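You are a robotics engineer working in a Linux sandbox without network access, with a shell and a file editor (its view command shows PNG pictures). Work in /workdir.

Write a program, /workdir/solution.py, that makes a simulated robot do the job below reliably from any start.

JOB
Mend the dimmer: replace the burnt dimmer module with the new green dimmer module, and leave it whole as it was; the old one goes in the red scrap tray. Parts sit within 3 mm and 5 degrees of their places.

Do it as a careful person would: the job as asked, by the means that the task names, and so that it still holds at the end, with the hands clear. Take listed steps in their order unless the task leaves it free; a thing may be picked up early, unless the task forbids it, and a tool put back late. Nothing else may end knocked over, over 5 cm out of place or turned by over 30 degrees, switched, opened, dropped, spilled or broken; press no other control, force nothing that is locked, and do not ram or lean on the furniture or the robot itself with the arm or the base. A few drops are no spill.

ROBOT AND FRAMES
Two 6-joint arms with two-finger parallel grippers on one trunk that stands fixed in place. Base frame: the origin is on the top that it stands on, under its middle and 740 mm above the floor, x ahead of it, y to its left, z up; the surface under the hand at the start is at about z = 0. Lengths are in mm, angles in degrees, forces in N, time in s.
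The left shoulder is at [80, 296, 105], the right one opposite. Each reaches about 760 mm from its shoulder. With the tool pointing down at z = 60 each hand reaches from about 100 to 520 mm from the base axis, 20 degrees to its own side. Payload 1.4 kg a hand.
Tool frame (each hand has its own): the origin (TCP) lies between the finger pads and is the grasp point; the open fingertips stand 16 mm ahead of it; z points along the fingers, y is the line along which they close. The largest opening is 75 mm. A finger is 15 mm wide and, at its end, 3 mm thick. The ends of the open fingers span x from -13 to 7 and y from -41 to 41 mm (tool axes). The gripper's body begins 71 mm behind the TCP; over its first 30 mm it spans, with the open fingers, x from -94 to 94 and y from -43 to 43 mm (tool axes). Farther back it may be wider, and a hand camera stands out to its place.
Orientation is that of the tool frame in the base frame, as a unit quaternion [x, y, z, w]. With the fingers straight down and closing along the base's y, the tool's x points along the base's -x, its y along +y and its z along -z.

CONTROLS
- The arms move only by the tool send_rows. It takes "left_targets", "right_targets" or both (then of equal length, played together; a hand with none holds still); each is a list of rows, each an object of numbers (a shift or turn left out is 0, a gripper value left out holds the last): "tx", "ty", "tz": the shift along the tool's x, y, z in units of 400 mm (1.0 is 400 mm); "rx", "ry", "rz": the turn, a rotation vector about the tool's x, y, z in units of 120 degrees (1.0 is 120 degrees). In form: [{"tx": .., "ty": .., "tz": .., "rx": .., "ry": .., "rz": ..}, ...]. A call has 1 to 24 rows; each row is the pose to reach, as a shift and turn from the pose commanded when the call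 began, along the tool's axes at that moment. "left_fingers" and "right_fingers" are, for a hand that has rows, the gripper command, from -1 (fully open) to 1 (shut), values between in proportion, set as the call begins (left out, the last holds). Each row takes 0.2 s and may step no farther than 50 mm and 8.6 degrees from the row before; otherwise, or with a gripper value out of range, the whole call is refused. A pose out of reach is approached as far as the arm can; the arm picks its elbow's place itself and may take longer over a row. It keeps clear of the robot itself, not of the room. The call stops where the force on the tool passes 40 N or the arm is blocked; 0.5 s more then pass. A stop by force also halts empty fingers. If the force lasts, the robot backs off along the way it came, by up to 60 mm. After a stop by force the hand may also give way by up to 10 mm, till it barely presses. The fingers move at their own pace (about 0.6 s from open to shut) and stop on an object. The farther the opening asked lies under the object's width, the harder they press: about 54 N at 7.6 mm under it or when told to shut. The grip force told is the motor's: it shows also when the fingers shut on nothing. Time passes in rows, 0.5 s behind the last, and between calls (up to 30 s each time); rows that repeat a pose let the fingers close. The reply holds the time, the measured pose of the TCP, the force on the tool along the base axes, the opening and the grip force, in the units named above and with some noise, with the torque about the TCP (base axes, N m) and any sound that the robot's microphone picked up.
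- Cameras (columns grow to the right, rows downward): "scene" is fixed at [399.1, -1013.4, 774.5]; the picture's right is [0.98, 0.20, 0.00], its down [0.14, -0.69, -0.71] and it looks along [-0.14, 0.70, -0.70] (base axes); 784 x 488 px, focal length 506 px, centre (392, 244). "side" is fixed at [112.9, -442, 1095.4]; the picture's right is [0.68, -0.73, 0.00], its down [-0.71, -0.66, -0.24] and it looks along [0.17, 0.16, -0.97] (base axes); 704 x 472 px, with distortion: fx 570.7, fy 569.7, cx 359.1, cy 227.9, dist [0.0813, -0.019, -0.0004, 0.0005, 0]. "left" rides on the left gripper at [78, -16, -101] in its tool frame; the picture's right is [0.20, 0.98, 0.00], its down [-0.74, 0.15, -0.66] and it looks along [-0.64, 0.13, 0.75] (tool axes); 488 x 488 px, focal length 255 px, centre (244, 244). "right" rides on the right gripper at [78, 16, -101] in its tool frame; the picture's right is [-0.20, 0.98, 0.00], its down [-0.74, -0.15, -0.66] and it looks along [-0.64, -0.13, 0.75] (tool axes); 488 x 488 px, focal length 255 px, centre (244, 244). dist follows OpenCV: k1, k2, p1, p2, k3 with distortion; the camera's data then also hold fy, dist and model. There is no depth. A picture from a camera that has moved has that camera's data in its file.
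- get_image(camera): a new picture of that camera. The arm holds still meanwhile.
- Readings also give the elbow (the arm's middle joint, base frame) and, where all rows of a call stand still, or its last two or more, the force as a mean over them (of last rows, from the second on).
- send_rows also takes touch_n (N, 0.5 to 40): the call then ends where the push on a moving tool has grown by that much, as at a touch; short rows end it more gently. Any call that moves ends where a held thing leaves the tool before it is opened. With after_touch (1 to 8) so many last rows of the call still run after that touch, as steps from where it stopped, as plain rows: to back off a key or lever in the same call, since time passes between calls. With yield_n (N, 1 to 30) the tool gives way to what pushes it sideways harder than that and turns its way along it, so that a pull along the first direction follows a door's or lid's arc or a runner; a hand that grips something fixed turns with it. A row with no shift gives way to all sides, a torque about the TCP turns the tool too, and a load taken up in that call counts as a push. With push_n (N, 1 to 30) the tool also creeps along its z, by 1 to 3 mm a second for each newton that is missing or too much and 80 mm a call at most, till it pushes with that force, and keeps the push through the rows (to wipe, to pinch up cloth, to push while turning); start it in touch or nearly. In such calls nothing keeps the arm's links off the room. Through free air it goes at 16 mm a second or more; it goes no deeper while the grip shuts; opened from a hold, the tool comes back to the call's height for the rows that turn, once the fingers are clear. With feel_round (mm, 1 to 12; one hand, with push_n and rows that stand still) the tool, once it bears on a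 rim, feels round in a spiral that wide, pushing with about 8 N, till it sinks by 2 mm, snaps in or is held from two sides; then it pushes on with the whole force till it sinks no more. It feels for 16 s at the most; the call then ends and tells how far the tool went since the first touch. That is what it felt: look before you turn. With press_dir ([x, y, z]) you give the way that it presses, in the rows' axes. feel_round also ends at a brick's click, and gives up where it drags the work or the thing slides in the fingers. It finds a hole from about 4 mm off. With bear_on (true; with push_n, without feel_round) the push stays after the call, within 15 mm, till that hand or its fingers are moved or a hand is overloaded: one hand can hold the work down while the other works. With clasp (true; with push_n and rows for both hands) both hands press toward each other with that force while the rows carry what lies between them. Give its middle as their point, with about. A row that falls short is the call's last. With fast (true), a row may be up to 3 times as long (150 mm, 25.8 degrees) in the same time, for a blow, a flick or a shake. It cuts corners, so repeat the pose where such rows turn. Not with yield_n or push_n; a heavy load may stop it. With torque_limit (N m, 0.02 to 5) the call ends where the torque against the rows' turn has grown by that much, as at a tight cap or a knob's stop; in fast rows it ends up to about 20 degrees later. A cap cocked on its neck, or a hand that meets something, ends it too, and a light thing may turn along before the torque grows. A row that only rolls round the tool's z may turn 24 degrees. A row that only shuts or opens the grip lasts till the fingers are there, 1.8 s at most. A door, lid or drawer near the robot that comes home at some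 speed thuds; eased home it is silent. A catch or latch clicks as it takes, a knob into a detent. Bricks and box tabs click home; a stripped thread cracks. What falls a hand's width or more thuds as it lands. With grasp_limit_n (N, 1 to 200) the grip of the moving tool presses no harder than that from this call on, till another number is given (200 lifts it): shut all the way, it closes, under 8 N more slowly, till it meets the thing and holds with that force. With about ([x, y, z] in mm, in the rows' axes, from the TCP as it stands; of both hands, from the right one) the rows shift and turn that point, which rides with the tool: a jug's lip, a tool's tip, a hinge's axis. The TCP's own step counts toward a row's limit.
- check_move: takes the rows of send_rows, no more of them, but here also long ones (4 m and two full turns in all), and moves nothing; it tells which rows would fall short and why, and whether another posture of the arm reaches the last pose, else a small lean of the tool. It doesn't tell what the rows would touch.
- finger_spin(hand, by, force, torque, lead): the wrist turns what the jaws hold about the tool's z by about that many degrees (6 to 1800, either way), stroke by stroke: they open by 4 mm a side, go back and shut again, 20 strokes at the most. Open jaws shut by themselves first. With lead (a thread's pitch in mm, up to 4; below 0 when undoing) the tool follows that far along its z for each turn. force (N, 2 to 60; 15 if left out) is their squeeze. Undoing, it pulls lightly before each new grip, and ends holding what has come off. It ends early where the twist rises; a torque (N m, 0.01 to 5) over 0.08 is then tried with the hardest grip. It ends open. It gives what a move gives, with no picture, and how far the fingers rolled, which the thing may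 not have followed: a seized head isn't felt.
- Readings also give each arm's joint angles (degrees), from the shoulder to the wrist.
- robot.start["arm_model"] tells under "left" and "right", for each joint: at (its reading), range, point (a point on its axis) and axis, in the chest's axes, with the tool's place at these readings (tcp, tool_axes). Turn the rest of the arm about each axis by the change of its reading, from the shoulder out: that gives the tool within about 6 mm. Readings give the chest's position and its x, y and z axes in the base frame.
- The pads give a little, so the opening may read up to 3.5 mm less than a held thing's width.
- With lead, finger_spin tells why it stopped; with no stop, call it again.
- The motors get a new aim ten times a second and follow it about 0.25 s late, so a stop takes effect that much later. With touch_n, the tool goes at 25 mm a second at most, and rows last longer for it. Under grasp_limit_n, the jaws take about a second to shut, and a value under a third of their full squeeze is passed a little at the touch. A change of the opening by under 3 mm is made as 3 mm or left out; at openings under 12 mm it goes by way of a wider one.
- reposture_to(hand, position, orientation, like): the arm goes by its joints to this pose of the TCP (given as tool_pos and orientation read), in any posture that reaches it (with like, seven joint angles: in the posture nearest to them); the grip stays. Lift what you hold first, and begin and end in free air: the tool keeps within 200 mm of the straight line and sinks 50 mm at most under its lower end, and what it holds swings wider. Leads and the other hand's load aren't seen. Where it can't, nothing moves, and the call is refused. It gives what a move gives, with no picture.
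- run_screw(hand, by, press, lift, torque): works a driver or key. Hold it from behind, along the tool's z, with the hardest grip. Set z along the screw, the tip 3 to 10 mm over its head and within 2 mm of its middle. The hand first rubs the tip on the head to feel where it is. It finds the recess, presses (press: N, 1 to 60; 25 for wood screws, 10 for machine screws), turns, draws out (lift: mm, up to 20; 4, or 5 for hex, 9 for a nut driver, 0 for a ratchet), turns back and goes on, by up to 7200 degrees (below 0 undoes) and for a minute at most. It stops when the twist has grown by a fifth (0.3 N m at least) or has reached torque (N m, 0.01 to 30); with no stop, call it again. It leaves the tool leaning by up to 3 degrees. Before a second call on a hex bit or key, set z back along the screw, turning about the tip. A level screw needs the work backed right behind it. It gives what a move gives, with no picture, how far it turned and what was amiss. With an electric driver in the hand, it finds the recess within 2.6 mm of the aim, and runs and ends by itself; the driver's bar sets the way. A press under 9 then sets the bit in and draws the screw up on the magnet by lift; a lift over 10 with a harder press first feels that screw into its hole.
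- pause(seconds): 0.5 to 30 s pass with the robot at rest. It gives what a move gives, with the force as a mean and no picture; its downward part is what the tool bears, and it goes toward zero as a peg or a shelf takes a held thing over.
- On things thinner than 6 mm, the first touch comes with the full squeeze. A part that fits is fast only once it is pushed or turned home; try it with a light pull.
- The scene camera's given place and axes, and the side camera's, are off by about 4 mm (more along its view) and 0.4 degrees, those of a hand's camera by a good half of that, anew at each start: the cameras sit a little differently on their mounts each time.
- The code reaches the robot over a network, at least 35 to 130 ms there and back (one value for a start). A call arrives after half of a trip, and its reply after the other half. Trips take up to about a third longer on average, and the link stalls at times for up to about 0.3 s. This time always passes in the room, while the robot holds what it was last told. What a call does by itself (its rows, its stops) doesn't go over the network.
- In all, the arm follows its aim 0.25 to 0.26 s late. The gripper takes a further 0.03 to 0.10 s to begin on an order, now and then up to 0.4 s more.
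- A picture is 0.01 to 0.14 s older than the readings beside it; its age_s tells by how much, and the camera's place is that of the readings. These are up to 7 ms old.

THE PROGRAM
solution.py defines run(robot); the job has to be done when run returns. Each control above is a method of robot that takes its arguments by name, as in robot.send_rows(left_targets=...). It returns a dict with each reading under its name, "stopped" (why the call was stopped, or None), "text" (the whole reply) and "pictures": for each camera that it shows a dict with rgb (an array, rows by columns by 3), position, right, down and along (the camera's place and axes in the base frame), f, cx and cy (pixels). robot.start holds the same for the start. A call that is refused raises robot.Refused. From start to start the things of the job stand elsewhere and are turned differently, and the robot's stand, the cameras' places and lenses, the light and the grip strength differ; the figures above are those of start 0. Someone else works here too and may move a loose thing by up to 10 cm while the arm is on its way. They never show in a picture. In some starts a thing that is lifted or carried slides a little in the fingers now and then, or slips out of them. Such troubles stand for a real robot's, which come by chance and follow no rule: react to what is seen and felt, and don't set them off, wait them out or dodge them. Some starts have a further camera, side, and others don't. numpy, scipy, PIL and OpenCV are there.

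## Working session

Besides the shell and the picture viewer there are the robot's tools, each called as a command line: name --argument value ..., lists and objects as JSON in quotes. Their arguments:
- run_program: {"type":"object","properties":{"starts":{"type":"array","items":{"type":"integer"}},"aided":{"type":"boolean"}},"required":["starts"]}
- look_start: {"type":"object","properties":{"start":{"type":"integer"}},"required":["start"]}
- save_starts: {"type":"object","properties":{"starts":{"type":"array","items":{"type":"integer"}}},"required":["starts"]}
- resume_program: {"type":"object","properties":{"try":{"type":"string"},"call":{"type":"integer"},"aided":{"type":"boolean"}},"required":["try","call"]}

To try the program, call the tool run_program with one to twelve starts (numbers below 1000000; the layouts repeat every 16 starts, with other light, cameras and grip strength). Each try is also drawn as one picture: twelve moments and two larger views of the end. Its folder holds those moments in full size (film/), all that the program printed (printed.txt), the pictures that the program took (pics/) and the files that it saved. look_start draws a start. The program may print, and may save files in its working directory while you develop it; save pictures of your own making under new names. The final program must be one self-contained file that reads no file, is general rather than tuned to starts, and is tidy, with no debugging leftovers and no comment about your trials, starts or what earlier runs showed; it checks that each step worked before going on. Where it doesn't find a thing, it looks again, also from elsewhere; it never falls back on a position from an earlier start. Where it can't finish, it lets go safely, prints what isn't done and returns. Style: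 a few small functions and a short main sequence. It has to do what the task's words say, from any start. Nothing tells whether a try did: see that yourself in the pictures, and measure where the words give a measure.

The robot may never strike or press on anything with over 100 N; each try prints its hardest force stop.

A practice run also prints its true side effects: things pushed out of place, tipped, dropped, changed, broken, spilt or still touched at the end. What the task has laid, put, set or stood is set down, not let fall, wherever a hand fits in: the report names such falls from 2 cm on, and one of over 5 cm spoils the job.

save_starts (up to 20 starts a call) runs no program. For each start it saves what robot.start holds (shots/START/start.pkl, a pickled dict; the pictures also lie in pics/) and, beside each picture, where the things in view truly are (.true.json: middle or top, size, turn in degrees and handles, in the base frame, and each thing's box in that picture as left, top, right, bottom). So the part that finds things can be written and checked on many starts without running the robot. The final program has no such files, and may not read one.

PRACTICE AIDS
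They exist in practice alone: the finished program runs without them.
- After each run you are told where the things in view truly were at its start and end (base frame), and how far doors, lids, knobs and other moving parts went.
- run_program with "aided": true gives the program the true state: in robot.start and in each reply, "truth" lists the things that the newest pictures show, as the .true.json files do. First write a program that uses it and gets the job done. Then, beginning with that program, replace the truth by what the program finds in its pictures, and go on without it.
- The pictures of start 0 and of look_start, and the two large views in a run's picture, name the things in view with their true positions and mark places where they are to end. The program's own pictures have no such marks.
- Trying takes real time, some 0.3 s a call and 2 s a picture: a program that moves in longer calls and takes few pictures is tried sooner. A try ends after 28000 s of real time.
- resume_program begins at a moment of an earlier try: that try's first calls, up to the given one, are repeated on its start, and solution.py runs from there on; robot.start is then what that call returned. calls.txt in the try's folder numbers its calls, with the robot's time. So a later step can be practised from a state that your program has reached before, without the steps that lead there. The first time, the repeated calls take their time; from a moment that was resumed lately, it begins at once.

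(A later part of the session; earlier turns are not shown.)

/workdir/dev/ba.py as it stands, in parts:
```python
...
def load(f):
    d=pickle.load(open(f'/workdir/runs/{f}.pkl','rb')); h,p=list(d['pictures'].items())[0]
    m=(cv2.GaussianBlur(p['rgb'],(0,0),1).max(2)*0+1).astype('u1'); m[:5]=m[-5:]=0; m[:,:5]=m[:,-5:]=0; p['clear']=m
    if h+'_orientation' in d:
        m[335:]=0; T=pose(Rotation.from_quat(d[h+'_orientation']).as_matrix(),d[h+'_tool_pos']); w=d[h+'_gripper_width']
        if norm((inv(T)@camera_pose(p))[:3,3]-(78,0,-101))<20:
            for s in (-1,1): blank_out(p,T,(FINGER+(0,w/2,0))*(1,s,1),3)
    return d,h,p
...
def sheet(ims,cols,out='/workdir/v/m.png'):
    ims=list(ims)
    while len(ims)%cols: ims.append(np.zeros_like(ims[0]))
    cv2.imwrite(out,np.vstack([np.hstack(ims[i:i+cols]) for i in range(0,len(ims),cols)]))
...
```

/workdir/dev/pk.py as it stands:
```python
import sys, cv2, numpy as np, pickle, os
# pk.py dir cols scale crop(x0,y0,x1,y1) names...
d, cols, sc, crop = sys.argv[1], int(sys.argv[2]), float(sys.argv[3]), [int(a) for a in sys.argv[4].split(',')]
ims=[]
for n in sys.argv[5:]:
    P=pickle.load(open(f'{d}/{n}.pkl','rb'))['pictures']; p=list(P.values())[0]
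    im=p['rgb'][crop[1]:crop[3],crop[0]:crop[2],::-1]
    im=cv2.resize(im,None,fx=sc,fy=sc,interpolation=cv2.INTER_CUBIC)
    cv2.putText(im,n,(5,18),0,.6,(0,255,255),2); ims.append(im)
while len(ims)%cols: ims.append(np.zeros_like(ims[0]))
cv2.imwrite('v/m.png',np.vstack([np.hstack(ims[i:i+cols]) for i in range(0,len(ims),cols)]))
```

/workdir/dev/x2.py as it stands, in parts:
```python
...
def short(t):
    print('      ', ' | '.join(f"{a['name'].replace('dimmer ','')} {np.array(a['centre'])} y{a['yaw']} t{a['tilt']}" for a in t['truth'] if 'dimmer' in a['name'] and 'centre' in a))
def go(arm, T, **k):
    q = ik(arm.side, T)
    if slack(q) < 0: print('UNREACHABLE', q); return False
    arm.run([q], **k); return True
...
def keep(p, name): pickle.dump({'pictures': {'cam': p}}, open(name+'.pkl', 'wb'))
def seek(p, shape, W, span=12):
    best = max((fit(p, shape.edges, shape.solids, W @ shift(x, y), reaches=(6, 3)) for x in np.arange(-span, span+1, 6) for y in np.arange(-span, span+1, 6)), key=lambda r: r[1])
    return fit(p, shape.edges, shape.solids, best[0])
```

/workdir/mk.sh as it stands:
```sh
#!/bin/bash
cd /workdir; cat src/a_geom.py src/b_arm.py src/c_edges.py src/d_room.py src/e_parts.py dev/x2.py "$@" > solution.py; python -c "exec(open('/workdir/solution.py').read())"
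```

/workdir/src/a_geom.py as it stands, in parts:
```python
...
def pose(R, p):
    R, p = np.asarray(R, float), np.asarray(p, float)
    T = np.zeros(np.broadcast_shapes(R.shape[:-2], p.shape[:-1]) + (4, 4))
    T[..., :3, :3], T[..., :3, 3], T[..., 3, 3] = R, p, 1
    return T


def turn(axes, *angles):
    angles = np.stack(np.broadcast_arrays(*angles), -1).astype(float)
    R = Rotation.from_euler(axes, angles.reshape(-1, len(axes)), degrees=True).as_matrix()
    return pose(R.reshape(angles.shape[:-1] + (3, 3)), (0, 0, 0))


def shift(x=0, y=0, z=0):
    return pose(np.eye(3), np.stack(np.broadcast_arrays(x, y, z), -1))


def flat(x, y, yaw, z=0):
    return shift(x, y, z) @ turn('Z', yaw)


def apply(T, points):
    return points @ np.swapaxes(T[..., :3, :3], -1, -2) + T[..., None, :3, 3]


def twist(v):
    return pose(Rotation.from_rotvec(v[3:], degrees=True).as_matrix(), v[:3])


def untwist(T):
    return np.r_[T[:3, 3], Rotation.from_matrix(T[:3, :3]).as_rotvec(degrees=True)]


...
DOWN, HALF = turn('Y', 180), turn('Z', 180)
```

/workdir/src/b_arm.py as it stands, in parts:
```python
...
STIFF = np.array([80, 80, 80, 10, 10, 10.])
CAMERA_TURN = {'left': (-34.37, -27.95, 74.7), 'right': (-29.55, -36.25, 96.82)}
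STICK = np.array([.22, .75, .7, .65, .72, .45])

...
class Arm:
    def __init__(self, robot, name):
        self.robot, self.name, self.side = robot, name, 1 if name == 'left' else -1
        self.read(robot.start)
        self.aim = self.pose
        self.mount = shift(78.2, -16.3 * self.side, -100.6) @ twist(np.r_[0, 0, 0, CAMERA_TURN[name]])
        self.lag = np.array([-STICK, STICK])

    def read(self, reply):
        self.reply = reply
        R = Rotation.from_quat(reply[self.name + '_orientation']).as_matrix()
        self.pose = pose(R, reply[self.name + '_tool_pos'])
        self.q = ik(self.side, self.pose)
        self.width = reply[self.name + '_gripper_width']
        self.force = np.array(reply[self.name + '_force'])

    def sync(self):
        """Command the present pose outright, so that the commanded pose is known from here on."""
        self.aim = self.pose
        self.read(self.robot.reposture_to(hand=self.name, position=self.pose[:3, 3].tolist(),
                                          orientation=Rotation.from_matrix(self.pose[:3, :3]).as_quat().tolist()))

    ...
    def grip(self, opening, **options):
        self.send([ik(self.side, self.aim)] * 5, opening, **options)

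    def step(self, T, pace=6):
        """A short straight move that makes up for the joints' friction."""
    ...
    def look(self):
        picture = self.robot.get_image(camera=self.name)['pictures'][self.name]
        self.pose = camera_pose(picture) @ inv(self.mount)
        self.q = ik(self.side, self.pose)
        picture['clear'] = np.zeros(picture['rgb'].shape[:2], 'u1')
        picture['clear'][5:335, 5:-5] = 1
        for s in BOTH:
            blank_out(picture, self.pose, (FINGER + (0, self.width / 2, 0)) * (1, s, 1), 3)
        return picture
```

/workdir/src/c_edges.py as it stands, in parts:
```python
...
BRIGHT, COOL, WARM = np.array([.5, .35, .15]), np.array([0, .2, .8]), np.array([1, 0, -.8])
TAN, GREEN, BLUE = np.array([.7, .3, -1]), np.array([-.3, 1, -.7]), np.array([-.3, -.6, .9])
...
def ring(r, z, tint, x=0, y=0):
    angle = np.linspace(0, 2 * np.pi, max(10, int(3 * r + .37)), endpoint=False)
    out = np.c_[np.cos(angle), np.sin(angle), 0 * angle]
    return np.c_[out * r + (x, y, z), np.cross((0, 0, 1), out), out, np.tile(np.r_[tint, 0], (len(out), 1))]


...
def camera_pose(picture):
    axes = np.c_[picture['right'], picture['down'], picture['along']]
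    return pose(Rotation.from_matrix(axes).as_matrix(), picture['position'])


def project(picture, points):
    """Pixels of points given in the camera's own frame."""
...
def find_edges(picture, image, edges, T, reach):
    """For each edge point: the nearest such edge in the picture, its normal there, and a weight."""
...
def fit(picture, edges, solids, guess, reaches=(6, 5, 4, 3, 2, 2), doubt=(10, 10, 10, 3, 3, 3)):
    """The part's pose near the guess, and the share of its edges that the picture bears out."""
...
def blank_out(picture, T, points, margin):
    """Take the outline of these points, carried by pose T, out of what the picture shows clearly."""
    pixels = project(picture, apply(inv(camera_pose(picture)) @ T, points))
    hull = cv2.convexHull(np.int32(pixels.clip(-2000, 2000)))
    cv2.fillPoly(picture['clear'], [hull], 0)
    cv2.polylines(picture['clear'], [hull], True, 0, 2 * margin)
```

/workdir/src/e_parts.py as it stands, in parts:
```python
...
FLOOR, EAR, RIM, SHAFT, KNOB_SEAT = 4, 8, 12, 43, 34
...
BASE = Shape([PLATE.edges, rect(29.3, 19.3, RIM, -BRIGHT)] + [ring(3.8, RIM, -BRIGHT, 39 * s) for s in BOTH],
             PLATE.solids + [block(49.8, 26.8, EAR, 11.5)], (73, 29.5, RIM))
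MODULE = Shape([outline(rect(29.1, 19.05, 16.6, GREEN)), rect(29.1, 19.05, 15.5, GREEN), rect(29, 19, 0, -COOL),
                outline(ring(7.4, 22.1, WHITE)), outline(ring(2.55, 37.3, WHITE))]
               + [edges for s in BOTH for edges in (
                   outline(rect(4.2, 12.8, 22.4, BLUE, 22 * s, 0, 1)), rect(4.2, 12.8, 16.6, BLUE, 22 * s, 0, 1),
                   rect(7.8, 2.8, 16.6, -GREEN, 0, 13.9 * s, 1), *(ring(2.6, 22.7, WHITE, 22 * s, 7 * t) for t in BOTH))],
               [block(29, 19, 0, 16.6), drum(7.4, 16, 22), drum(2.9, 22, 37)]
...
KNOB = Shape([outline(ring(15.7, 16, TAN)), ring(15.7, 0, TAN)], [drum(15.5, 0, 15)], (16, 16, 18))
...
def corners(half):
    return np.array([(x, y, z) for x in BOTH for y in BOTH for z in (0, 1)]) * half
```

resume_program --try "015_start12" --call 145 --aided true

```text
start 12: the program ran to its end; ended at 188 s after 52 calls; force stops 0; side effects: none; picture: runs/017_start12/film.png
truly, at the start (base frame, mm): dimmer base middle [313.0, -82.0, 6.0], turned -32.0 degrees; green dimmer module middle [258.0, -452.0, 20.0], turned -61.0 degrees; dimmer cover middle [313.0, -82.0, 21.0], turned -32.0 degrees; dimmer knob middle [313.0, -82.0, 43.0], turned -32.0 degrees; red scrap tray top [344.0, 306.0, 4.0], turned -51.0 degrees; scrap tray middle [344.0, 306.0, 15.0], turned -51.0 degrees; masking tape middle [698.0, 290.0, 13.0], turned -6.0 degrees; leaflet middle [591.0, -30.0, 133.0], turned -104.0 degrees; bench bin middle [718.0, 470.0, 30.0], turned -92.0 degrees; bench bin middle [718.0, -530.0, 30.0], turned -88.0 degrees
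truly, at the end (base frame, mm): dimmer base middle [314.0, -79.0, 6.0], turned -32.0 degrees; green dimmer module middle [258.0, -452.0, 20.0], turned -61.0 degrees; dimmer cover middle [243.0, -155.0, 13.0], turned -51.0 degrees; dimmer knob middle [329.0, -200.0, 9.0], turned -33.0 degrees; burnt dimmer module middle [229.0, -330.0, 20.0], turned -30.0 degrees; red scrap tray top [344.0, 306.0, 4.0], turned -51.0 degrees; scrap tray middle [344.0, 306.0, 15.0], turned -51.0 degrees; leaflet middle [591.0, -30.0, 133.0], turned -104.0 degrees
 -0.18  0.22] seen [-0.02 -0.23  0.22 -0.04  0.01  0.04] [34.4, 18.7, 0.0, 98.7, 62.0, 90.5, 66.0]
read [-0.8   0.25  0.2 ] cam [-0.04 -0.3   0.32] seen [-0.03 -0.28  0.3  -0.01  0.01  0.05] [34.4, 18.7, 0.0, 98.8, 62.0, 90.5, 66.0]
read [-0.8   0.25  0.2 ] cam [-0.02 -0.34  0.34] seen [-0.08 -0.34  0.37  0.01  0.07  0.04] [34.4, 18.7, 0.0, 98.8, 62.0, 90.5, 66.0]
read [-0.76  0.11  0.3 ] cam [-0.05 -0.46  0.45] seen [-0.11 -0.44  0.46  0.    0.08  0.05] [34.4, 18.7, 0.0, 98.8, 62.0, 90.5, 66.0]
read [-0.81  0.02  0.4 ] cam [-0.15 -0.36  0.85] seen [-0.12 -0.52  0.59  0.02  0.08  0.06] [34.4, 18.7, 0.0, 98.8, 62.0, 90.5, 66.0]
read [-0.81  0.02  0.5 ] cam [-0.18 -0.48  0.96] seen [-0.14 -0.59  0.68  0.02  0.08  0.06] [34.4, 18.7, 0.0, 98.8, 62.0, 90.5, 66.0]
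read [-0.95 -0.01  0.4 ] cam [-0.16 -0.51  1.06] seen [-0.17 -0.59  0.76  0.11  0.11  0.07] [34.4, 18.7, 0.0, 98.8, 62.0, 90.5, 66.0]
read [-0.95 -0.01  0.5 ] cam [-0.23 -0.5   1.07] seen [-0.2  -0.63  0.85  0.12  0.13  0.07] [34.3, 18.7, 0.0, 98.8, 62.0, 90.5, 66.0]
read [-0.92 -0.15  0.6 ] cam [-0.27 -0.61  1.18] seen [-0.22 -0.78  0.93  0.04  0.14  0.07] [34.3, 18.8, 0.0, 98.8, 62.0, 90.5, 66.0]
[0.6867, 0.7269, 0.0044] [253.8, -24.6, 153.3]
read [-0.02 -0.61  0.39] cam [ 0.65 -1.    0.59] seen [-0.76 -1.39  0.81  0.23  0.15  0.43]
read [0.63 0.5  0.15] cam [ 1.25 -0.15  0.77] seen [ 1.22 -0.25  0.73 -0.17  0.18 -0.05]
read [-0.49  0.85 -0.13] cam [0.08 0.17 0.36] seen [-0.26  0.17  0.87 -0.    0.05  0.23]
read [ 0.11 -0.15  1.77] cam [ 0.76 -0.7   2.16] seen [ 0.03 -1.02  2.56  0.28  0.38 -0.2 ]
read [-0.26 -1.03  1.72] cam [ 0.39 -1.72  2.15] seen [ 1.14 -0.92  2.51  0.15  0.16 -0.05]
read [ 0.41 -0.4   0.81] cam [ 1.15 -0.95  1.41] seen [-0.54 -1.14  1.95  0.04  0.26  0.08]
read [-0.08 -1.08  0.79] cam [ 0.41 -1.37  1.19] seen [ 0.56 -1.12  1.18  0.17  0.03 -0.1 ]
read [-0.15 -0.19 -0.1 ] cam [ 0.82 -0.39  0.44] seen [-0.58 -0.96  0.54  0.26  0.17  0.33]
read [ 0.65 -1.41  1.97] cam [ 1.32 -2.19  2.3 ] seen [ 1.78 -1.81  2.98  0.26  0.13  0.4 ]
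read [ 0.43 -1.61  0.46] cam [ 1.23 -1.87  0.89] seen [-0.59 -2.59  1.16  0.18  0.12  0.42]
read [-0.45 -1.54  1.21] cam [ 0.07 -1.82  1.59] seen [-1.09 -2.14  2.23  0.15  0.26  0.23]
read [-0.4   1.49 -1.82] cam [ 0.1   1.02 -1.66] seen [-1.37  0.32 -1.47 -0.5  -0.1   0.15]
read [ 0.57 -1.28  0.02] cam [ 1.13 -1.61  0.3 ] seen [ 1.61 -1.39  0.86 -0.1   0.13  0.15]
read [ 0.65  0.74 -0.4 ] cam [ 1.22  0.4  -0.11] seen [-0.33 -0.01  0.27 -0.45 -0.06  0.07]
```

```bash
cd /workdir; python - <<'EOF'
s=open('/workdir/src/b_arm.py').read()
s=s.replace("self.mount = shift(78.2, -16.3 * self.side, -100.6) @ twist(np.r_[0, 0, 0, CAMERA_TURN[name]])","self.mount = inv(self.pose) @ camera_pose(robot.get_image(camera=name)['pictures'][name])")
s=s.replace("CAMERA_TURN = {'left': (-34.37, -27.95, 74.7), 'right': (-29.55, -36.25, 96.82)}\n","")
s=s.replace("        picture = self.robot.get_image(camera=self.name)['pictures'][self.name]\n","        self.seen = self.robot.get_image(camera=self.name)\n        picture = self.seen['pictures'][self.name]\n")
open('/workdir/src/b_arm.py','w').write(s)
EOF
cat >> dev/x2.py <<'EOF'
def both(arm, held, G, target, D, tag=''):
    p = arm.look(); keep(p, f'p{len(KEPT)}'); KEPT.append(1)
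    P, q1 = fit(p, held.edges, held.solids, arm.pose @ G, reaches=(4, 3, 2, 2))
    blank_out(p, P, corners(held.half) if held is not KNOB else np.r_[ring(16, 0, TAN), ring(16, 17, TAN)][:, :3], 3)
    D, q2 = fit(p, target.edges, target.solids, D, reaches=(10, 8, 6, 4, 3, 2, 2))
    print(len(KEPT)-1, tag, 'rel', untwist(inv(D) @ P), f'q {q1:.2f} {q2:.2f}', 'D', untwist(D)[[0, 1, 2, 5]], 'F', arm.force, [l for l in arm.reply['text'].split('\n') if 'heard' in l] or '')
    return inv(arm.pose) @ P, D
KEPT = []
def pick(R, shape, W, z):
    go(R, W @ shift(z=110) @ DOWN); go(R, W @ shift(z=70) @ DOWN); W1, q = seek(R.look(), shape, W); print('pick', q)
    if shape is KNOB: W1 = pose(W[:3, :3], W1[:3, 3])
    W = W1
    R.step(W @ shift(z=z+15) @ DOWN); R.step(W @ shift(z=z) @ DOWN); R.grip(0); G = inv(R.pose) @ W; go(R, W @ shift(z=100) @ DOWN)
    P, q = fit(R.look(), shape.edges, shape.solids, R.pose @ G); G = inv(R.pose) @ P; print('in hand', q, untwist(G @ DOWN)); return G
EOF
cat > dev/e13.py <<'EOF'
def tipped(half, c, x, y, z, tilt):
    at = np.r_[half[:2] * c, 0]
    return shift(*(at + (x * c[0], y * c[1], z))) @ turn('XY', *(np.degrees(tilt / 2 / half[1::-1]) * (-c[1], c[0]))) @ shift(*-at)
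def run(robot):
    R = Arm(robot, 'right'); R.sync()
    G = pick(R, MODULE, flat(258, -452, -61), 24)
    D = flat(314, -79, -32); go(R, D @ shift(z=110) @ DOWN); go(R, D @ shift(-40, 0, 30) @ inv(G)); p = R.look(); blank_out(p, R.pose @ G, corners(MODULE.half), 3); D, q = seek(p, BASE, D); print(q)
    for c in ((1, 1), (-1, -1), (1, -1), (-1, 1)):
        c = np.array(c); way = lambda *a: D @ tipped(MODULE.half, c, *a) @ inv(G)
        R.step(way(-3, -3, RIM + 12, 6))
        for i in range(2):
            G, D = both(R, MODULE, G, BASE, D, 'hover'); R.step(way(-3, -3, RIM + 4, 6))
        G, D = both(R, MODULE, G, BASE, D, 'hover'); D2 = D
        for a in ((-3, -3, RIM - 3, 6), (2, 1.5, RIM - 3, 6), (5, 3.5, RIM - 4, 3), (8, 5.5, RIM - 5, 0), (8, 5.5, RIM - 10, 0)):
            R.step(way(*a), pace=3); _, D2 = both(R, MODULE, G, BASE, D2, str(a))
        D = D2; short(R.seen); R.step(shift(z=20) @ R.pose)
EOF
./mk.sh dev/e13.py
```

```text
(no output)
```

resume_program --try "015_start12" --call 145 --aided true

```text
start 12: the program ran to its end; ended at 233 s after 81 calls; force stops 0; side effects: dim module is still touched; picture: runs/018_start12/film.png
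truly, at the start (base frame, mm): dimmer base middle [313.0, -82.0, 6.0], turned -32.0 degrees; green dimmer module middle [258.0, -452.0, 20.0], turned -61.0 degrees; dimmer cover middle [313.0, -82.0, 21.0], turned -32.0 degrees; dimmer knob middle [313.0, -82.0, 43.0], turned -32.0 degrees; red scrap tray top [344.0, 306.0, 4.0], turned -51.0 degrees; scrap tray middle [344.0, 306.0, 15.0], turned -51.0 degrees; masking tape middle [698.0, 290.0, 13.0], turned -6.0 degrees; leaflet middle [591.0, -30.0, 133.0], turned -104.0 degrees; bench bin middle [718.0, 470.0, 30.0], turned -92.0 degrees; bench bin middle [718.0, -530.0, 30.0], turned -88.0 degrees
truly, at the end (base frame, mm): dimmer base middle [311.0, -83.0, 6.0], turned -32.0 degrees; green dimmer module middle [310.0, -83.0, 46.0], turned -32.0 degrees; dimmer cover middle [243.0, -155.0, 13.0], turned -51.0 degrees; dimmer knob middle [329.0, -200.0, 9.0], turned -33.0 degrees; burnt dimmer module middle [229.0, -330.0, 20.0], turned -30.0 degrees; red scrap tray top [344.0, 306.0, 4.0], turned -51.0 degrees; scrap tray middle [344.0, 306.0, 15.0], turned -51.0 degrees; leaflet middle [591.0, -30.0, 133.0], turned -104.0 degrees
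.0 t0 | green module [309. -79.  29.] y-32.0 t4 | cover [ 243. -155.   13.] y-51.0 t0 | knob [ 329. -200.    9.] y-33.0 t0 | burnt module [ 229. -330.   20.] y-30.0 t0
16 hover rel [-6.71  0.88 25.91  9.54  6.52  0.66] q 0.88 0.99 D [311.42 -73.44  -0.66 -33.6 ] F [ 1.5  1.5 -0.7] 
17 hover rel [-2.82  1.98 22.05  9.26  5.86  0.6 ] q 0.84 1.00 D [311.52 -73.42  -0.86 -33.64] F [-1.6 -0.1 -0.2] 
18 hover rel [-2.21  1.65 21.68  9.13  5.63  0.55] q 0.86 1.00 D [310.55 -72.8   -0.96 -33.54] F [-0.2 -0.6  0.1] 
19 (-3, -3, 9, 6) rel [-4.12  0.78 14.63  9.25  6.    0.58] q 0.92 1.00 D [310.47 -72.69  -1.05 -33.47] F [ 0.2 -0.2  1.6] 
20 (2, 1.5, 9, 6) rel [-0.26 -0.66 15.2   9.33  6.1   0.64] q 0.85 0.99 D [311.46 -74.39  -0.81 -33.67] F [-0.7  0.7  0. ] 
21 (5, 3.5, 8, 3) rel [ 0.17 -0.29 12.99  5.09  3.55  0.45] q 0.84 1.00 D [311.26 -77.89  -1.86 -33.5 ] F [-1.9 -1.7  0.1] 
22 (8, 5.5, 7, 0) rel [-0.06 -0.35 11.14  0.3   1.01  0.07] q 0.90 1.00 D [312.41 -80.07  -2.55 -33.52] F [-1.4 -0.3  0.7] 
23 (8, 5.5, 2, 0) rel [ 0.01 -0.3  10.97  0.32  0.89  0.13] q 0.89 1.00 D [312.48 -79.98  -3.11 -33.48] F [ 1.1 -0.8  8. ] 
       base [312. -86.   6.] y-32.0 t0 | green module [313. -86.  29.] y-32.0 t1 | cover [ 243. -155.   13.] y-51.0 t0 | knob [ 329. -200.    9.] y-33.0 t0 | burnt module [ 229. -330.   20.] y-30.0 t0
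24 hover rel [ 5.95 -2.33 26.5  -9.81 -4.98  0.46] q 0.78 0.98 D [310.75 -82.04  -2.07 -33.35] F [-1.4 -1.2 -0.9] 
25 hover rel [  3.98  -4.79  20.97 -10.15  -6.74   0.63] q 0.78 1.00 D [311.31 -80.85  -1.46 -33.46] F [ 2.4  0.7 -0.3] 
26 hover rel [ 1.31 -2.32 22.8  -8.96 -6.65  1.18] q 0.78 1.00 D [312.28 -81.37  -1.77 -33.75] F [ 2.4  3.1 -1.3] 
27 (-3, -3, 9, 6) rel [ 1.45 -3.2  14.68 -9.17 -5.88  0.15] q 0.83 0.92 D [312.58 -81.88  -2.95 -33.75] F [-1.   0.4  1.6] 
28 (2, 1.5, 9, 6) rel [-0.61  0.72 15.4  -8.31 -5.86  0.2 ] q 0.84 0.87 D [311.22 -81.75  -3.15 -33.44] F [-1.3 -1.1 -0.7] 
29 (5, 3.5, 8, 3) rel [-1.29  0.46 11.73 -6.53 -4.11 -0.03] q 0.81 0.89 D [312.69 -78.8   -1.45 -33.52] F [2.4 1.2 0.1] 
30 (8, 5.5, 7, 0) rel [-0.9   0.53 11.33  1.07 -1.1   0.17] q 0.83 0.99 D [311.98 -76.64  -1.71 -33.71] F [2.1 0.  2.3] 
31 (8, 5.5, 2, 0) rel [-0.95  0.45 11.44  1.46 -0.86  0.1 ] q 0.83 0.99 D [310.89 -75.2   -2.59 -33.52] F [ 2.2 -1.4 11.1] 
       base [312. -83.   6.] y-32.0 t0 | green module [311. -82.  29.] y-32.0 t2 | cover [ 243. -155.   13.] y-51.0 t0 | knob [ 329. -200.    9.] y-33.0 t0 | burnt module [ 229. -330.   20.] y-30.0 t0
```

```bash
cd /workdir; cat $(ls -d runs/* | tail -1)/printed.txt | cut -c1-190
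```

```text
pick 0.9930313588850174
in hand 0.8820754716981132 [-1.56  1.45 22.56  0.1  -0.74 -0.38]
1.0
0 hover rel [-4.04  0.47 30.6  -9.1   6.28 -0.26] q 0.84 1.00 D [311.43 -75.38  -2.27 -33.3 ] F [-2.1 -0.7 -1. ] 
1 hover rel [-3.   -1.96 20.38 -8.99  6.02 -0.52] q 0.86 1.00 D [312.27 -75.74  -1.68 -33.42] F [ 2.2  1.  -0.1] 
2 hover rel [-2.98 -2.08 20.91 -8.91  6.1  -0.57] q 0.86 1.00 D [312.12 -75.87  -1.65 -33.29] F [ 0.3  0.5 -1.7] 
3 (-3, -3, 9, 6) rel [-2.66 -2.98 14.07 -9.01  5.6  -0.45] q 0.90 1.00 D [311.3  -74.84  -2.35 -33.16] F [ 0.  -0.1  2.1] 
4 (2, 1.5, 9, 6) rel [-0.03  0.6  14.87 -9.07  5.99 -0.22] q 0.81 1.00 D [312.91 -76.37  -2.34 -33.44] F [-2.6 -1.   0.3] 
5 (5, 3.5, 8, 3) rel [ 0.06  0.51 12.   -5.62  3.48  0.08] q 0.83 0.99 D [314.76 -74.6   -1.43 -33.4 ] F [1.8 1.1 0.7] 
6 (8, 5.5, 7, 0) rel [-0.22  0.54 11.17 -0.16  1.71  0.07] q 0.89 0.99 D [315.57 -74.12  -2.13 -33.36] F [1.4 1.2 1.6] 
7 (8, 5.5, 2, 0) rel [-0.04  0.53 10.93  0.05  1.5   0.15] q 0.90 1.00 D [316.15 -75.34  -3.07 -33.46] F [-1.2  0.6  8.1] 
       base [315. -80.   6.] y-32.0 t0 | green module [316. -80.  28.] y-32.0 t1 | cover [ 243. -155.   13.] y-51.0 t0 | knob [ 329. -200.    9.] y-33.0 t0 | burnt module [ 229. -330.   20.]
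8 hover rel [ 7.68  1.57 25.57  9.16 -6.26 -0.66] q 0.81 0.98 D [316.45 -73.14  -0.25 -33.06] F [ 1.9  0.5 -0.8] 
9 hover rel [ 3.37  2.62 19.46  8.85 -5.14 -0.5 ] q 0.77 0.91 D [316.28 -73.2   -0.71 -33.2 ] F [ 0.7 -0.5  0.7] 
10 hover rel [ 3.66 -0.37 19.58  8.42 -5.27 -0.12] q 0.80 0.92 D [316.74 -73.67   0.1  -33.54] F [ 2.3  0.8 -0.2] 
11 (-3, -3, 9, 6) rel [ 4.44  2.82 15.25  8.75 -6.08 -0.45] q 0.81 0.86 D [316.6  -73.99  -0.61 -33.48] F [ 0.9 -0.6  0.7] 
12 (2, 1.5, 9, 6) rel [-1.82  1.09 16.56 10.05 -8.39 -0.6 ] q 0.83 0.86 D [315.73 -73.48  -0.87 -33.09] F [2.3 0.6 0.2] 
13 (5, 3.5, 8, 3) rel [-1.56 -0.17 14.14  4.92 -6.6   0.11] q 0.84 0.87 D [314.61 -74.42  -1.79 -33.5 ] F [-1.4 -0.8  0.1] 
14 (8, 5.5, 7, 0) rel [-1.17 -0.31 11.84  0.93 -2.99  0.05] q 0.81 0.94 D [311.15 -73.88  -2.15 -33.76] F [-1.3 -0.9 -0.4] 
15 (8, 5.5, 2, 0) rel [-1.21 -0.31 11.75  1.43 -3.14  0.1 ] q 0.82 0.95 D [310.21 -72.25  -2.51 -33.51] F [1.6 0.4 9.9] 
       base [311. -79.   6.] y-32.0 t0 | green module [309. -79.  29.] y-32.0 t4 | cover [ 243. -155.   13.] y-51.0 t0 | knob [ 329. -200.    9.] y-33.0 t0 | burnt module [ 229. -330.   20.]
16 hover rel [-6.71  0.88 25.91  9.54  6.52  0.66] q 0.88 0.99 D [311.42 -73.44  -0.66 -33.6 ] F [ 1.5  1.5 -0.7] 
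17 hover rel [-2.82  1.98 22.05  9.26  5.86  0.6 ] q 0.84 1.00 D [311.52 -73.42  -0.86 -33.64] F [-1.6 -0.1 -0.2] 
18 hover rel [-2.21  1.65 21.68  9.13  5.63  0.55] q 0.86 1.00 D [310.55 -72.8   -0.96 -33.54] F [-0.2 -0.6  0.1] 
19 (-3, -3, 9, 6) rel [-4.12  0.78 14.63  9.25  6.    0.58] q 0.92 1.00 D [310.47 -72.69  -1.05 -33.47] F [ 0.2 -0.2  1.6] 
20 (2, 1.5, 9, 6) rel [-0.26 -0.66 15.2   9.33  6.1   0.64] q 0.85 0.99 D [311.46 -74.39  -0.81 -33.67] F [-0.7  0.7  0. ] 
21 (5, 3.5, 8, 3) rel [ 0.17 -0.29 12.99  5.09  3.55  0.45] q 0.84 1.00 D [311.26 -77.89  -1.86 -33.5 ] F [-1.9 -1.7  0.1] 
22 (8, 5.5, 7, 0) rel [-0.06 -0.35 11.14  0.3   1.01  0.07] q 0.90 1.00 D [312.41 -80.07  -2.55 -33.52] F [-1.4 -0.3  0.7] 
23 (8, 5.5, 2, 0) rel [ 0.01 -0.3  10.97  0.32  0.89  0.13] q 0.89 1.00 D [312.48 -79.98  -3.11 -33.48] F [ 1.1 -0.8  8. ] 
       base [312. -86.   6.] y-32.0 t0 | green module [313. -86.  29.] y-32.0 t1 | cover [ 243. -155.   13.] y-51.0 t0 | knob [ 329. -200.    9.] y-33.0 t0 | burnt module [ 229. -330.   20.]
24 hover rel [ 5.95 -2.33 26.5  -9.81 -4.98  0.46] q 0.78 0.98 D [310.75 -82.04  -2.07 -33.35] F [-1.4 -1.2 -0.9] 
25 hover rel [  3.98  -4.79  20.97 -10.15  -6.74   0.63] q 0.78 1.00 D [311.31 -80.85  -1.46 -33.46] F [ 2.4  0.7 -0.3] 
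26 hover rel [ 1.31 -2.32 22.8  -8.96 -6.65  1.18] q 0.78 1.00 D [312.28 -81.37  -1.77 -33.75] F [ 2.4  3.1 -1.3] 
27 (-3, -3, 9, 6) rel [ 1.45 -3.2  14.68 -9.17 -5.88  0.15] q 0.83 0.92 D [312.58 -81.88  -2.95 -33.75] F [-1.   0.4  1.6] 
28 (2, 1.5, 9, 6) rel [-0.61  0.72 15.4  -8.31 -5.86  0.2 ] q 0.84 0.87 D [311.22 -81.75  -3.15 -33.44] F [-1.3 -1.1 -0.7] 
29 (5, 3.5, 8, 3) rel [-1.29  0.46 11.73 -6.53 -4.11 -0.03] q 0.81 0.89 D [312.69 -78.8   -1.45 -33.52] F [2.4 1.2 0.1] 
30 (8, 5.5, 7, 0) rel [-0.9   0.53 11.33  1.07 -1.1   0.17] q 0.83 0.99 D [311.98 -76.64  -1.71 -33.71] F [2.1 0.  2.3] 
31 (8, 5.5, 2, 0) rel [-0.95  0.45 11.44  1.46 -0.86  0.1 ] q 0.83 0.99 D [310.89 -75.2   -2.59 -33.52] F [ 2.2 -1.4 11.1] 
       base [312. -83.   6.] y-32.0 t0 | green module [311. -82.  29.] y-32.0 t2 | cover [ 243. -155.   13.] y-51.0 t0 | knob [ 329. -200.    9.] y-33.0 t0 | burnt module [ 229. -330.   20.]
```

```bash
cd /workdir; python dev/pk.py runs/018_start12 4 2.4 150,20,350,290 p2 p3 p4 p7 p11 p12 p15 p31
```

```text
(no output)
```

View /workdir/v/m.png

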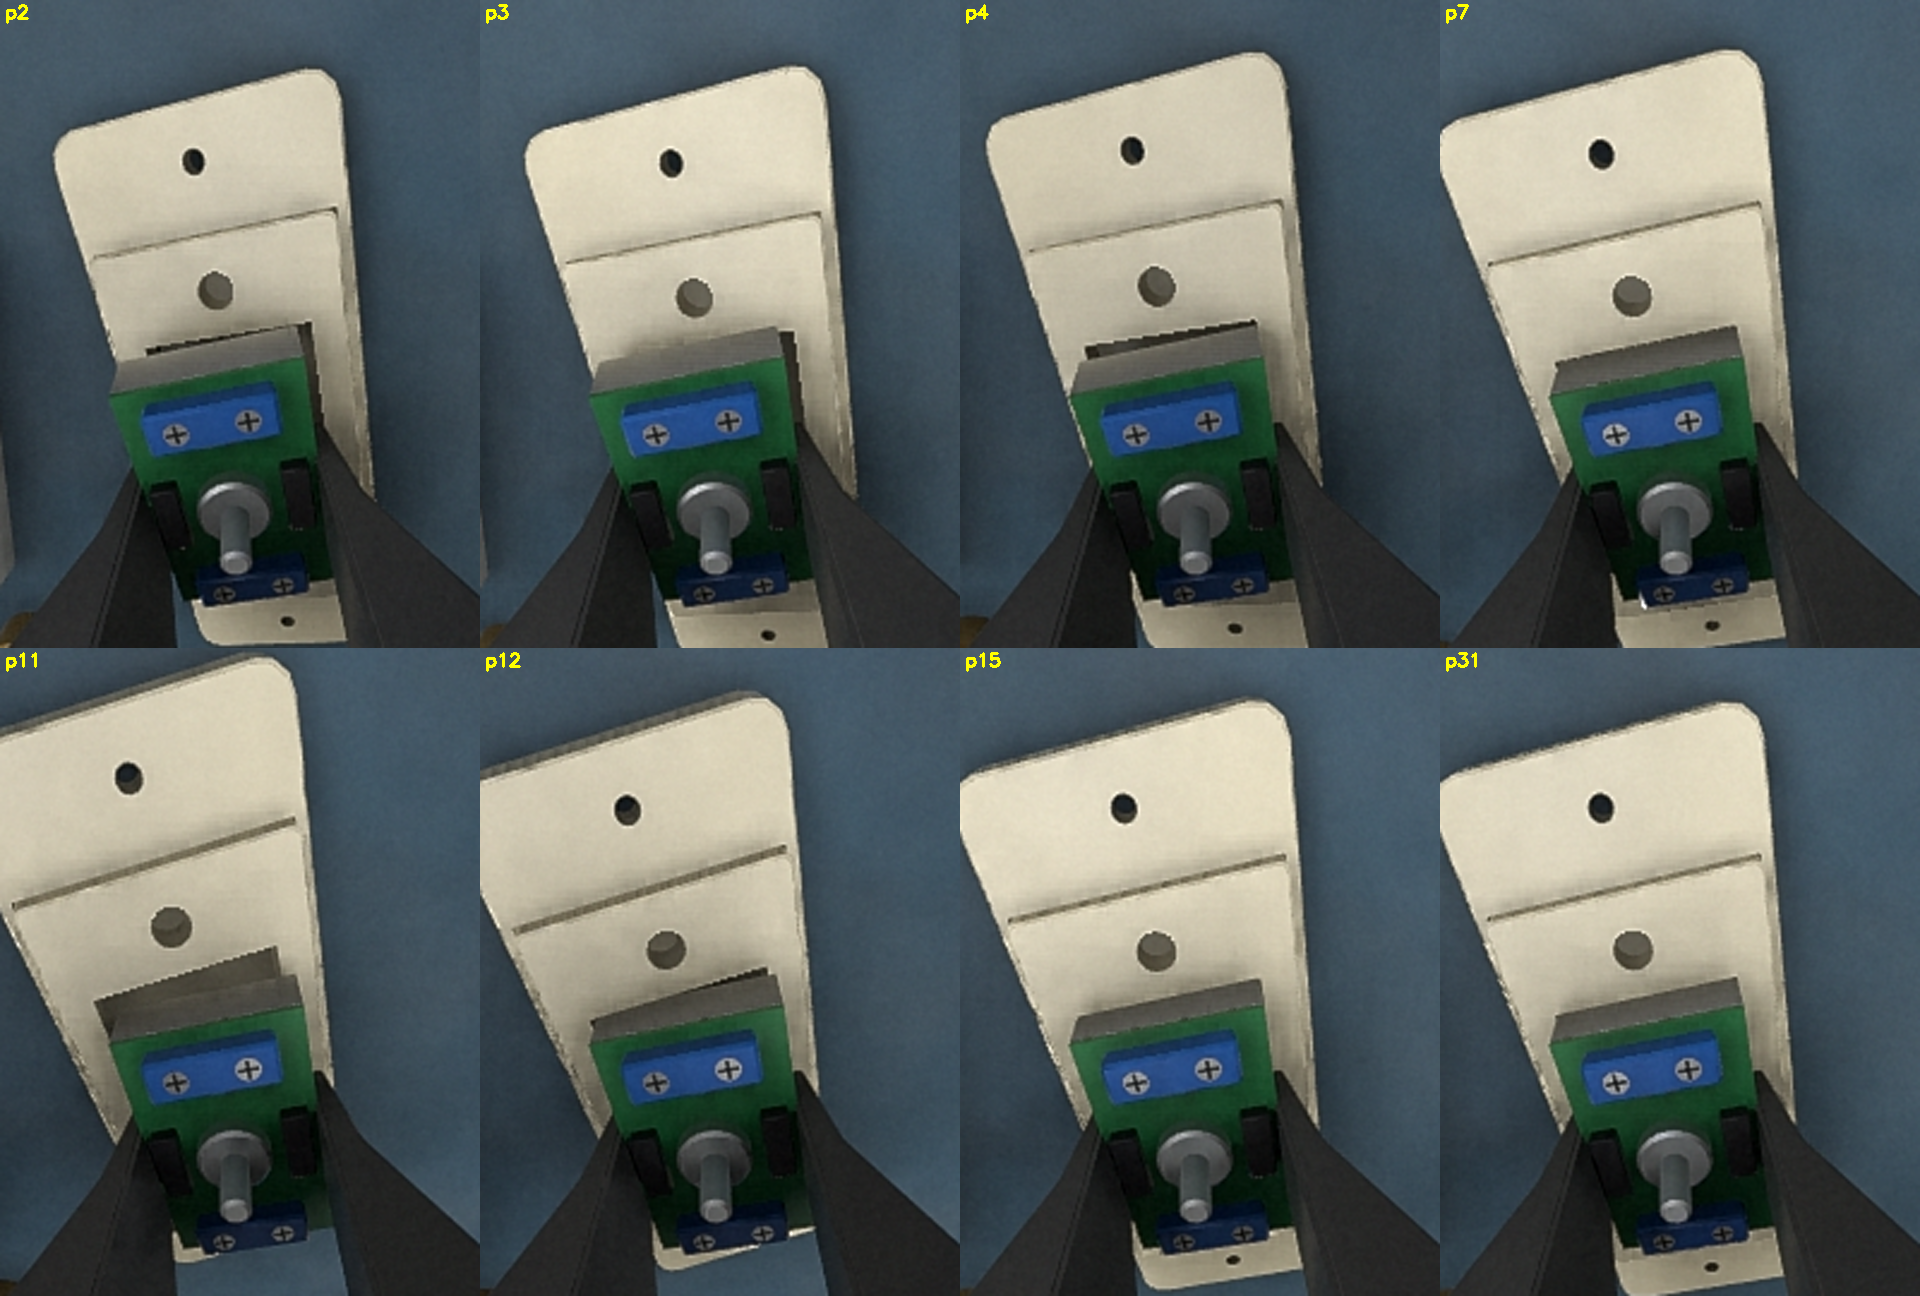

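```bash
cd /workdir; cat > dev/t12.py <<'EOF'
exec(open('dev/ba.py').read())
ims=[]
for n,h in ((1,'left'),(1,'right'),(7,'left'),(7,'right')):
    d=pickle.load(open(f'shots/{n}/start.pkl','rb')); p=d['pictures'][h]
    im=cv2.resize((255*(p['rgb'][170:330,90:400,::-1]/255.)**.6).astype('u1'),None,fx=3,fy=3,interpolation=cv2.INTER_CUBIC)
    for x in range(100,400,20):
        for y in range(180,330,20): cv2.circle(im,((x-90)*3+1,(y-170)*3+1),1,(0,0,255),-1)
    ims.append(im)
sheet(ims,2)
EOF
python dev/t12.py
```

```text
(no output)
```

View /workdir/v/m.png

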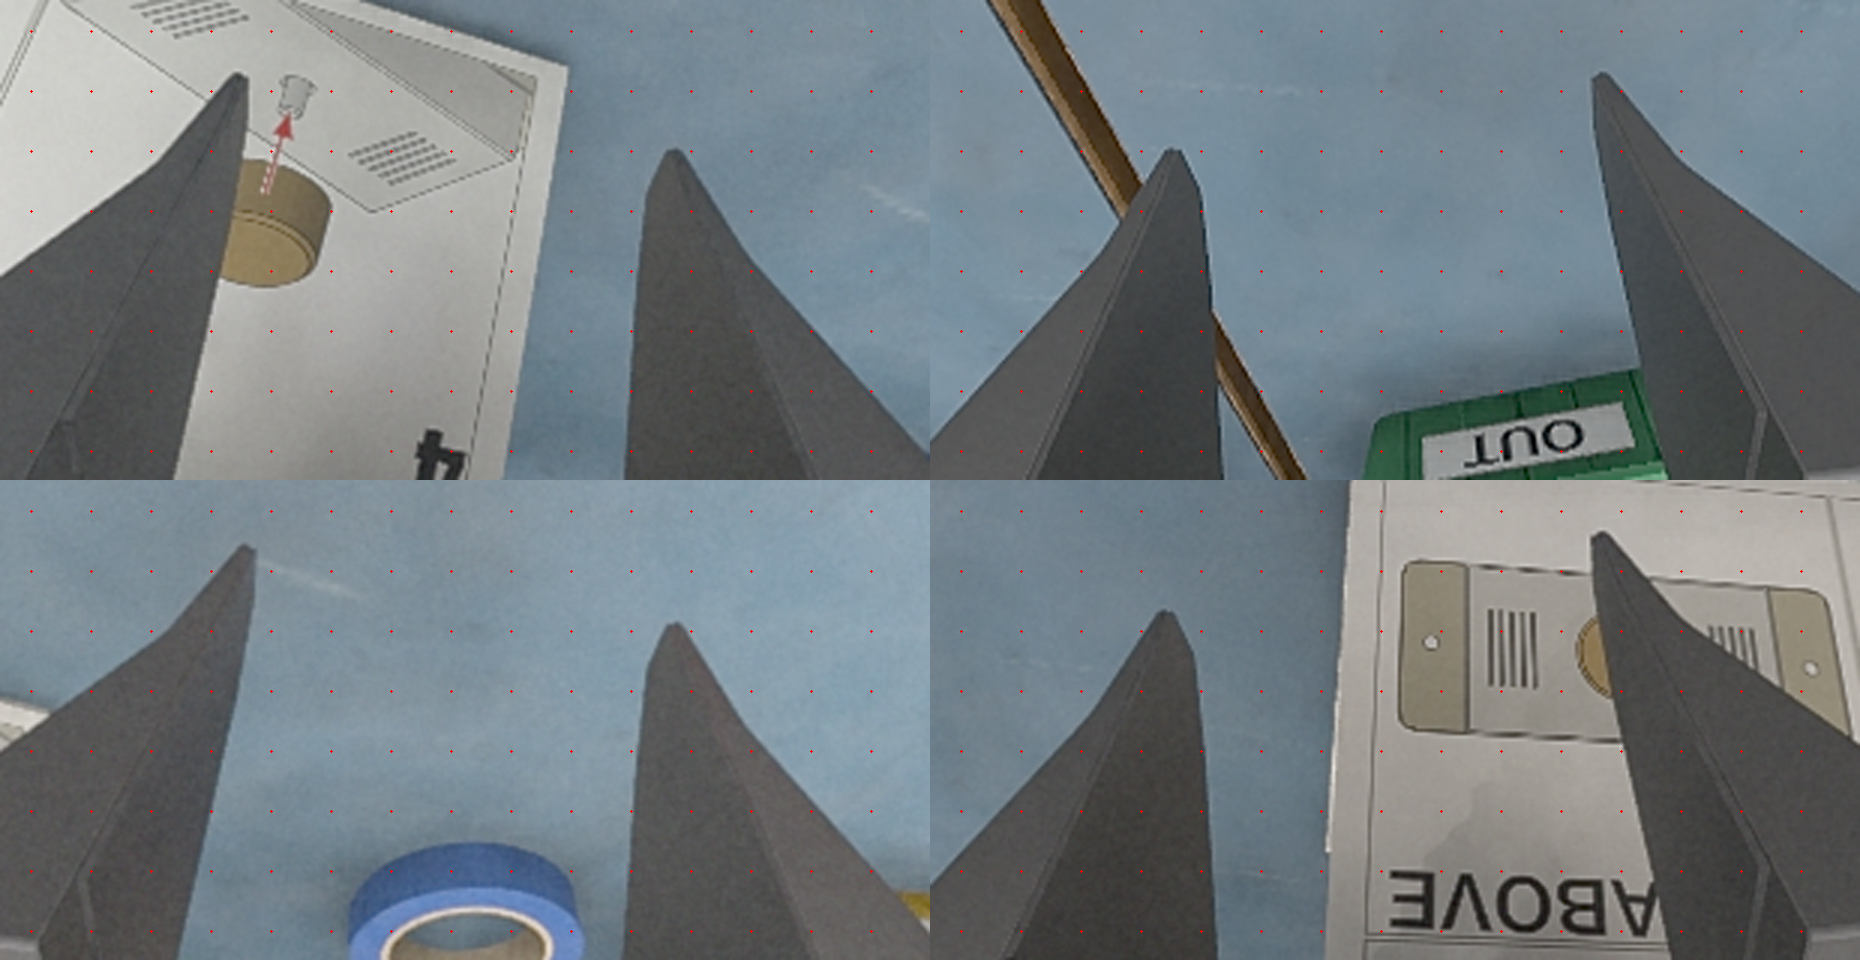

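```bash
cd /workdir; cat > dev/t13.py <<'EOF'
exec(open('dev/ba.py').read())
import glob
def ln(a,b,out,n):
    a,b=np.array(a,float),np.array(b,float); pl=a+((np.arange(n)+.5)/n)[:,None]*(b-a)
    return np.c_[pl,np.tile(np.r_[(b-a)/norm(b-a),out,-COOL,0],(n,1))]
def fingers(x):
    E=[]
    for s in (-1,1):
        f=lambda a,b,c:(a,s*(37.45+b),c)
        E+=[ln(f(x[0],x[1],8),f(x[2],x[3],-25),(0,-s,0),15),ln(f(x[4],x[5],13),f(x[6],x[7],-3),(0,s,0),10),ln(f(x[8],x[9],-10),f(x[10],x[11],-40),(0,s,0),15)]
    return np.vstack(E)
x=np.array([-12,0,-45,0,5,3,6,5,6,8,7,20.]); x0=x.copy()
V=[]
for f in sorted(glob.glob('shots/*/start.pkl')):
    d=pickle.load(open(f,'rb'))
    for h in ('left','right'):
        p=d['pictures'][h]; T=inv(camera_pose(p))@pose(Rotation.from_quat(d[h+'_orientation']).as_matrix(),d[h+'_tool_pos'])
        V.append([p,cv2.GaussianBlur(p['rgb'].astype('f4'),(0,0),.6),T,np.zeros(6),f.split('/')[1]+h[0]])
Pm=np.diag(1/np.array([2,2,2,.25,.25,.25])**2)*.3
for reach in (14,12,10,8,6,4,3,3,2,2,2):
    n=12; N=n+6*len(V); H=np.zeros((N,N)); g=np.zeros(N); tot=[]
    E=fingers(x); dE=[fingers(x+1e-4*e) for e in np.eye(n)]
    for i,(p,img,T0,v,_) in enumerate(V):
        T=T0@twist(v); f,nr,w=find_edges(p,img,E,T,reach); res=lambda E,T:((project(p,apply(T,E[:,:3]))-f)*nr).sum(1)
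        e=res(E,T); J=np.array([(res(D,T)-e)/1e-4 for D in dE]+[(res(E,T0@twist(v+1e-4*k))-e)/1e-4 for k in np.eye(6)]).T
        w=w/(1+(e/(reach/3.5))**2)**2; ix=np.r_[:n,n+6*i:n+6*i+6]; H[np.ix_(ix,ix)]+=J.T@(J*w[:,None]); g[ix]+=J.T@(w*e); tot.append(np.median(abs(e)))
        H[np.ix_(ix[n:],ix[n:])]+=Pm; g[ix[n:]]+=Pm@v
    H[:n,:n]+=np.eye(n)*.01; g[:n]+=.01*(x-x0); d=-np.linalg.solve(H,g); x+=d[:n]
    for i,v in enumerate(V): v[3]=v[3]+d[n+6*i:n+6*i+6]
print(x,np.array(tot)); A=np.array([v[3] for v in V]); print(A.mean(0),A.std(0),abs(A).max(0)); print([(v[4],v[3]) for v in V if v[4] in('12l','12r','8r')])
EOF
python dev/t13.py
```

```text
[ -7.42  -1.01 -37.55   0.79   7.56   1.72   7.45   4.74   7.68   4.85   7.59  17.4 ] [0.14 0.08 0.1  0.14 0.1  0.1  0.11 0.1  0.11 0.08 0.08 0.1  0.09 0.07 0.09 0.09 0.09 0.06 0.14 0.09 0.1  0.11 0.12 0.08 0.11 0.1  0.14 0.09 0.1  0.07 0.06 0.1  0.11
 0.1  0.09 0.11 0.08 0.1  0.13 0.12 0.09 0.11 0.1  0.08 0.11 0.07 0.1  0.1  0.11 0.06 0.08 0.11 0.11 0.07 0.07 0.08 0.1  0.08 0.09 0.14 0.14 0.08 0.11 0.12 0.09 0.09
 0.09 0.1  0.12 0.11 0.08 0.11]
[ 0.03 -0.08 -0.03 -0.01 -0.    0.  ] [2.16 1.6  1.98 0.13 0.11 0.06] [5.46 5.39 4.82 0.35 0.35 0.15]
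[('12l', array([-3.14, -2.72,  0.76, -0.12, -0.05,  0.13])), ('12r', array([-0.09,  1.67,  4.82, -0.31, -0.17,  0.1 ])), ('8r', array([ 1.33,  1.95, -1.5 , -0.02, -0.01, -0.03]))]
```

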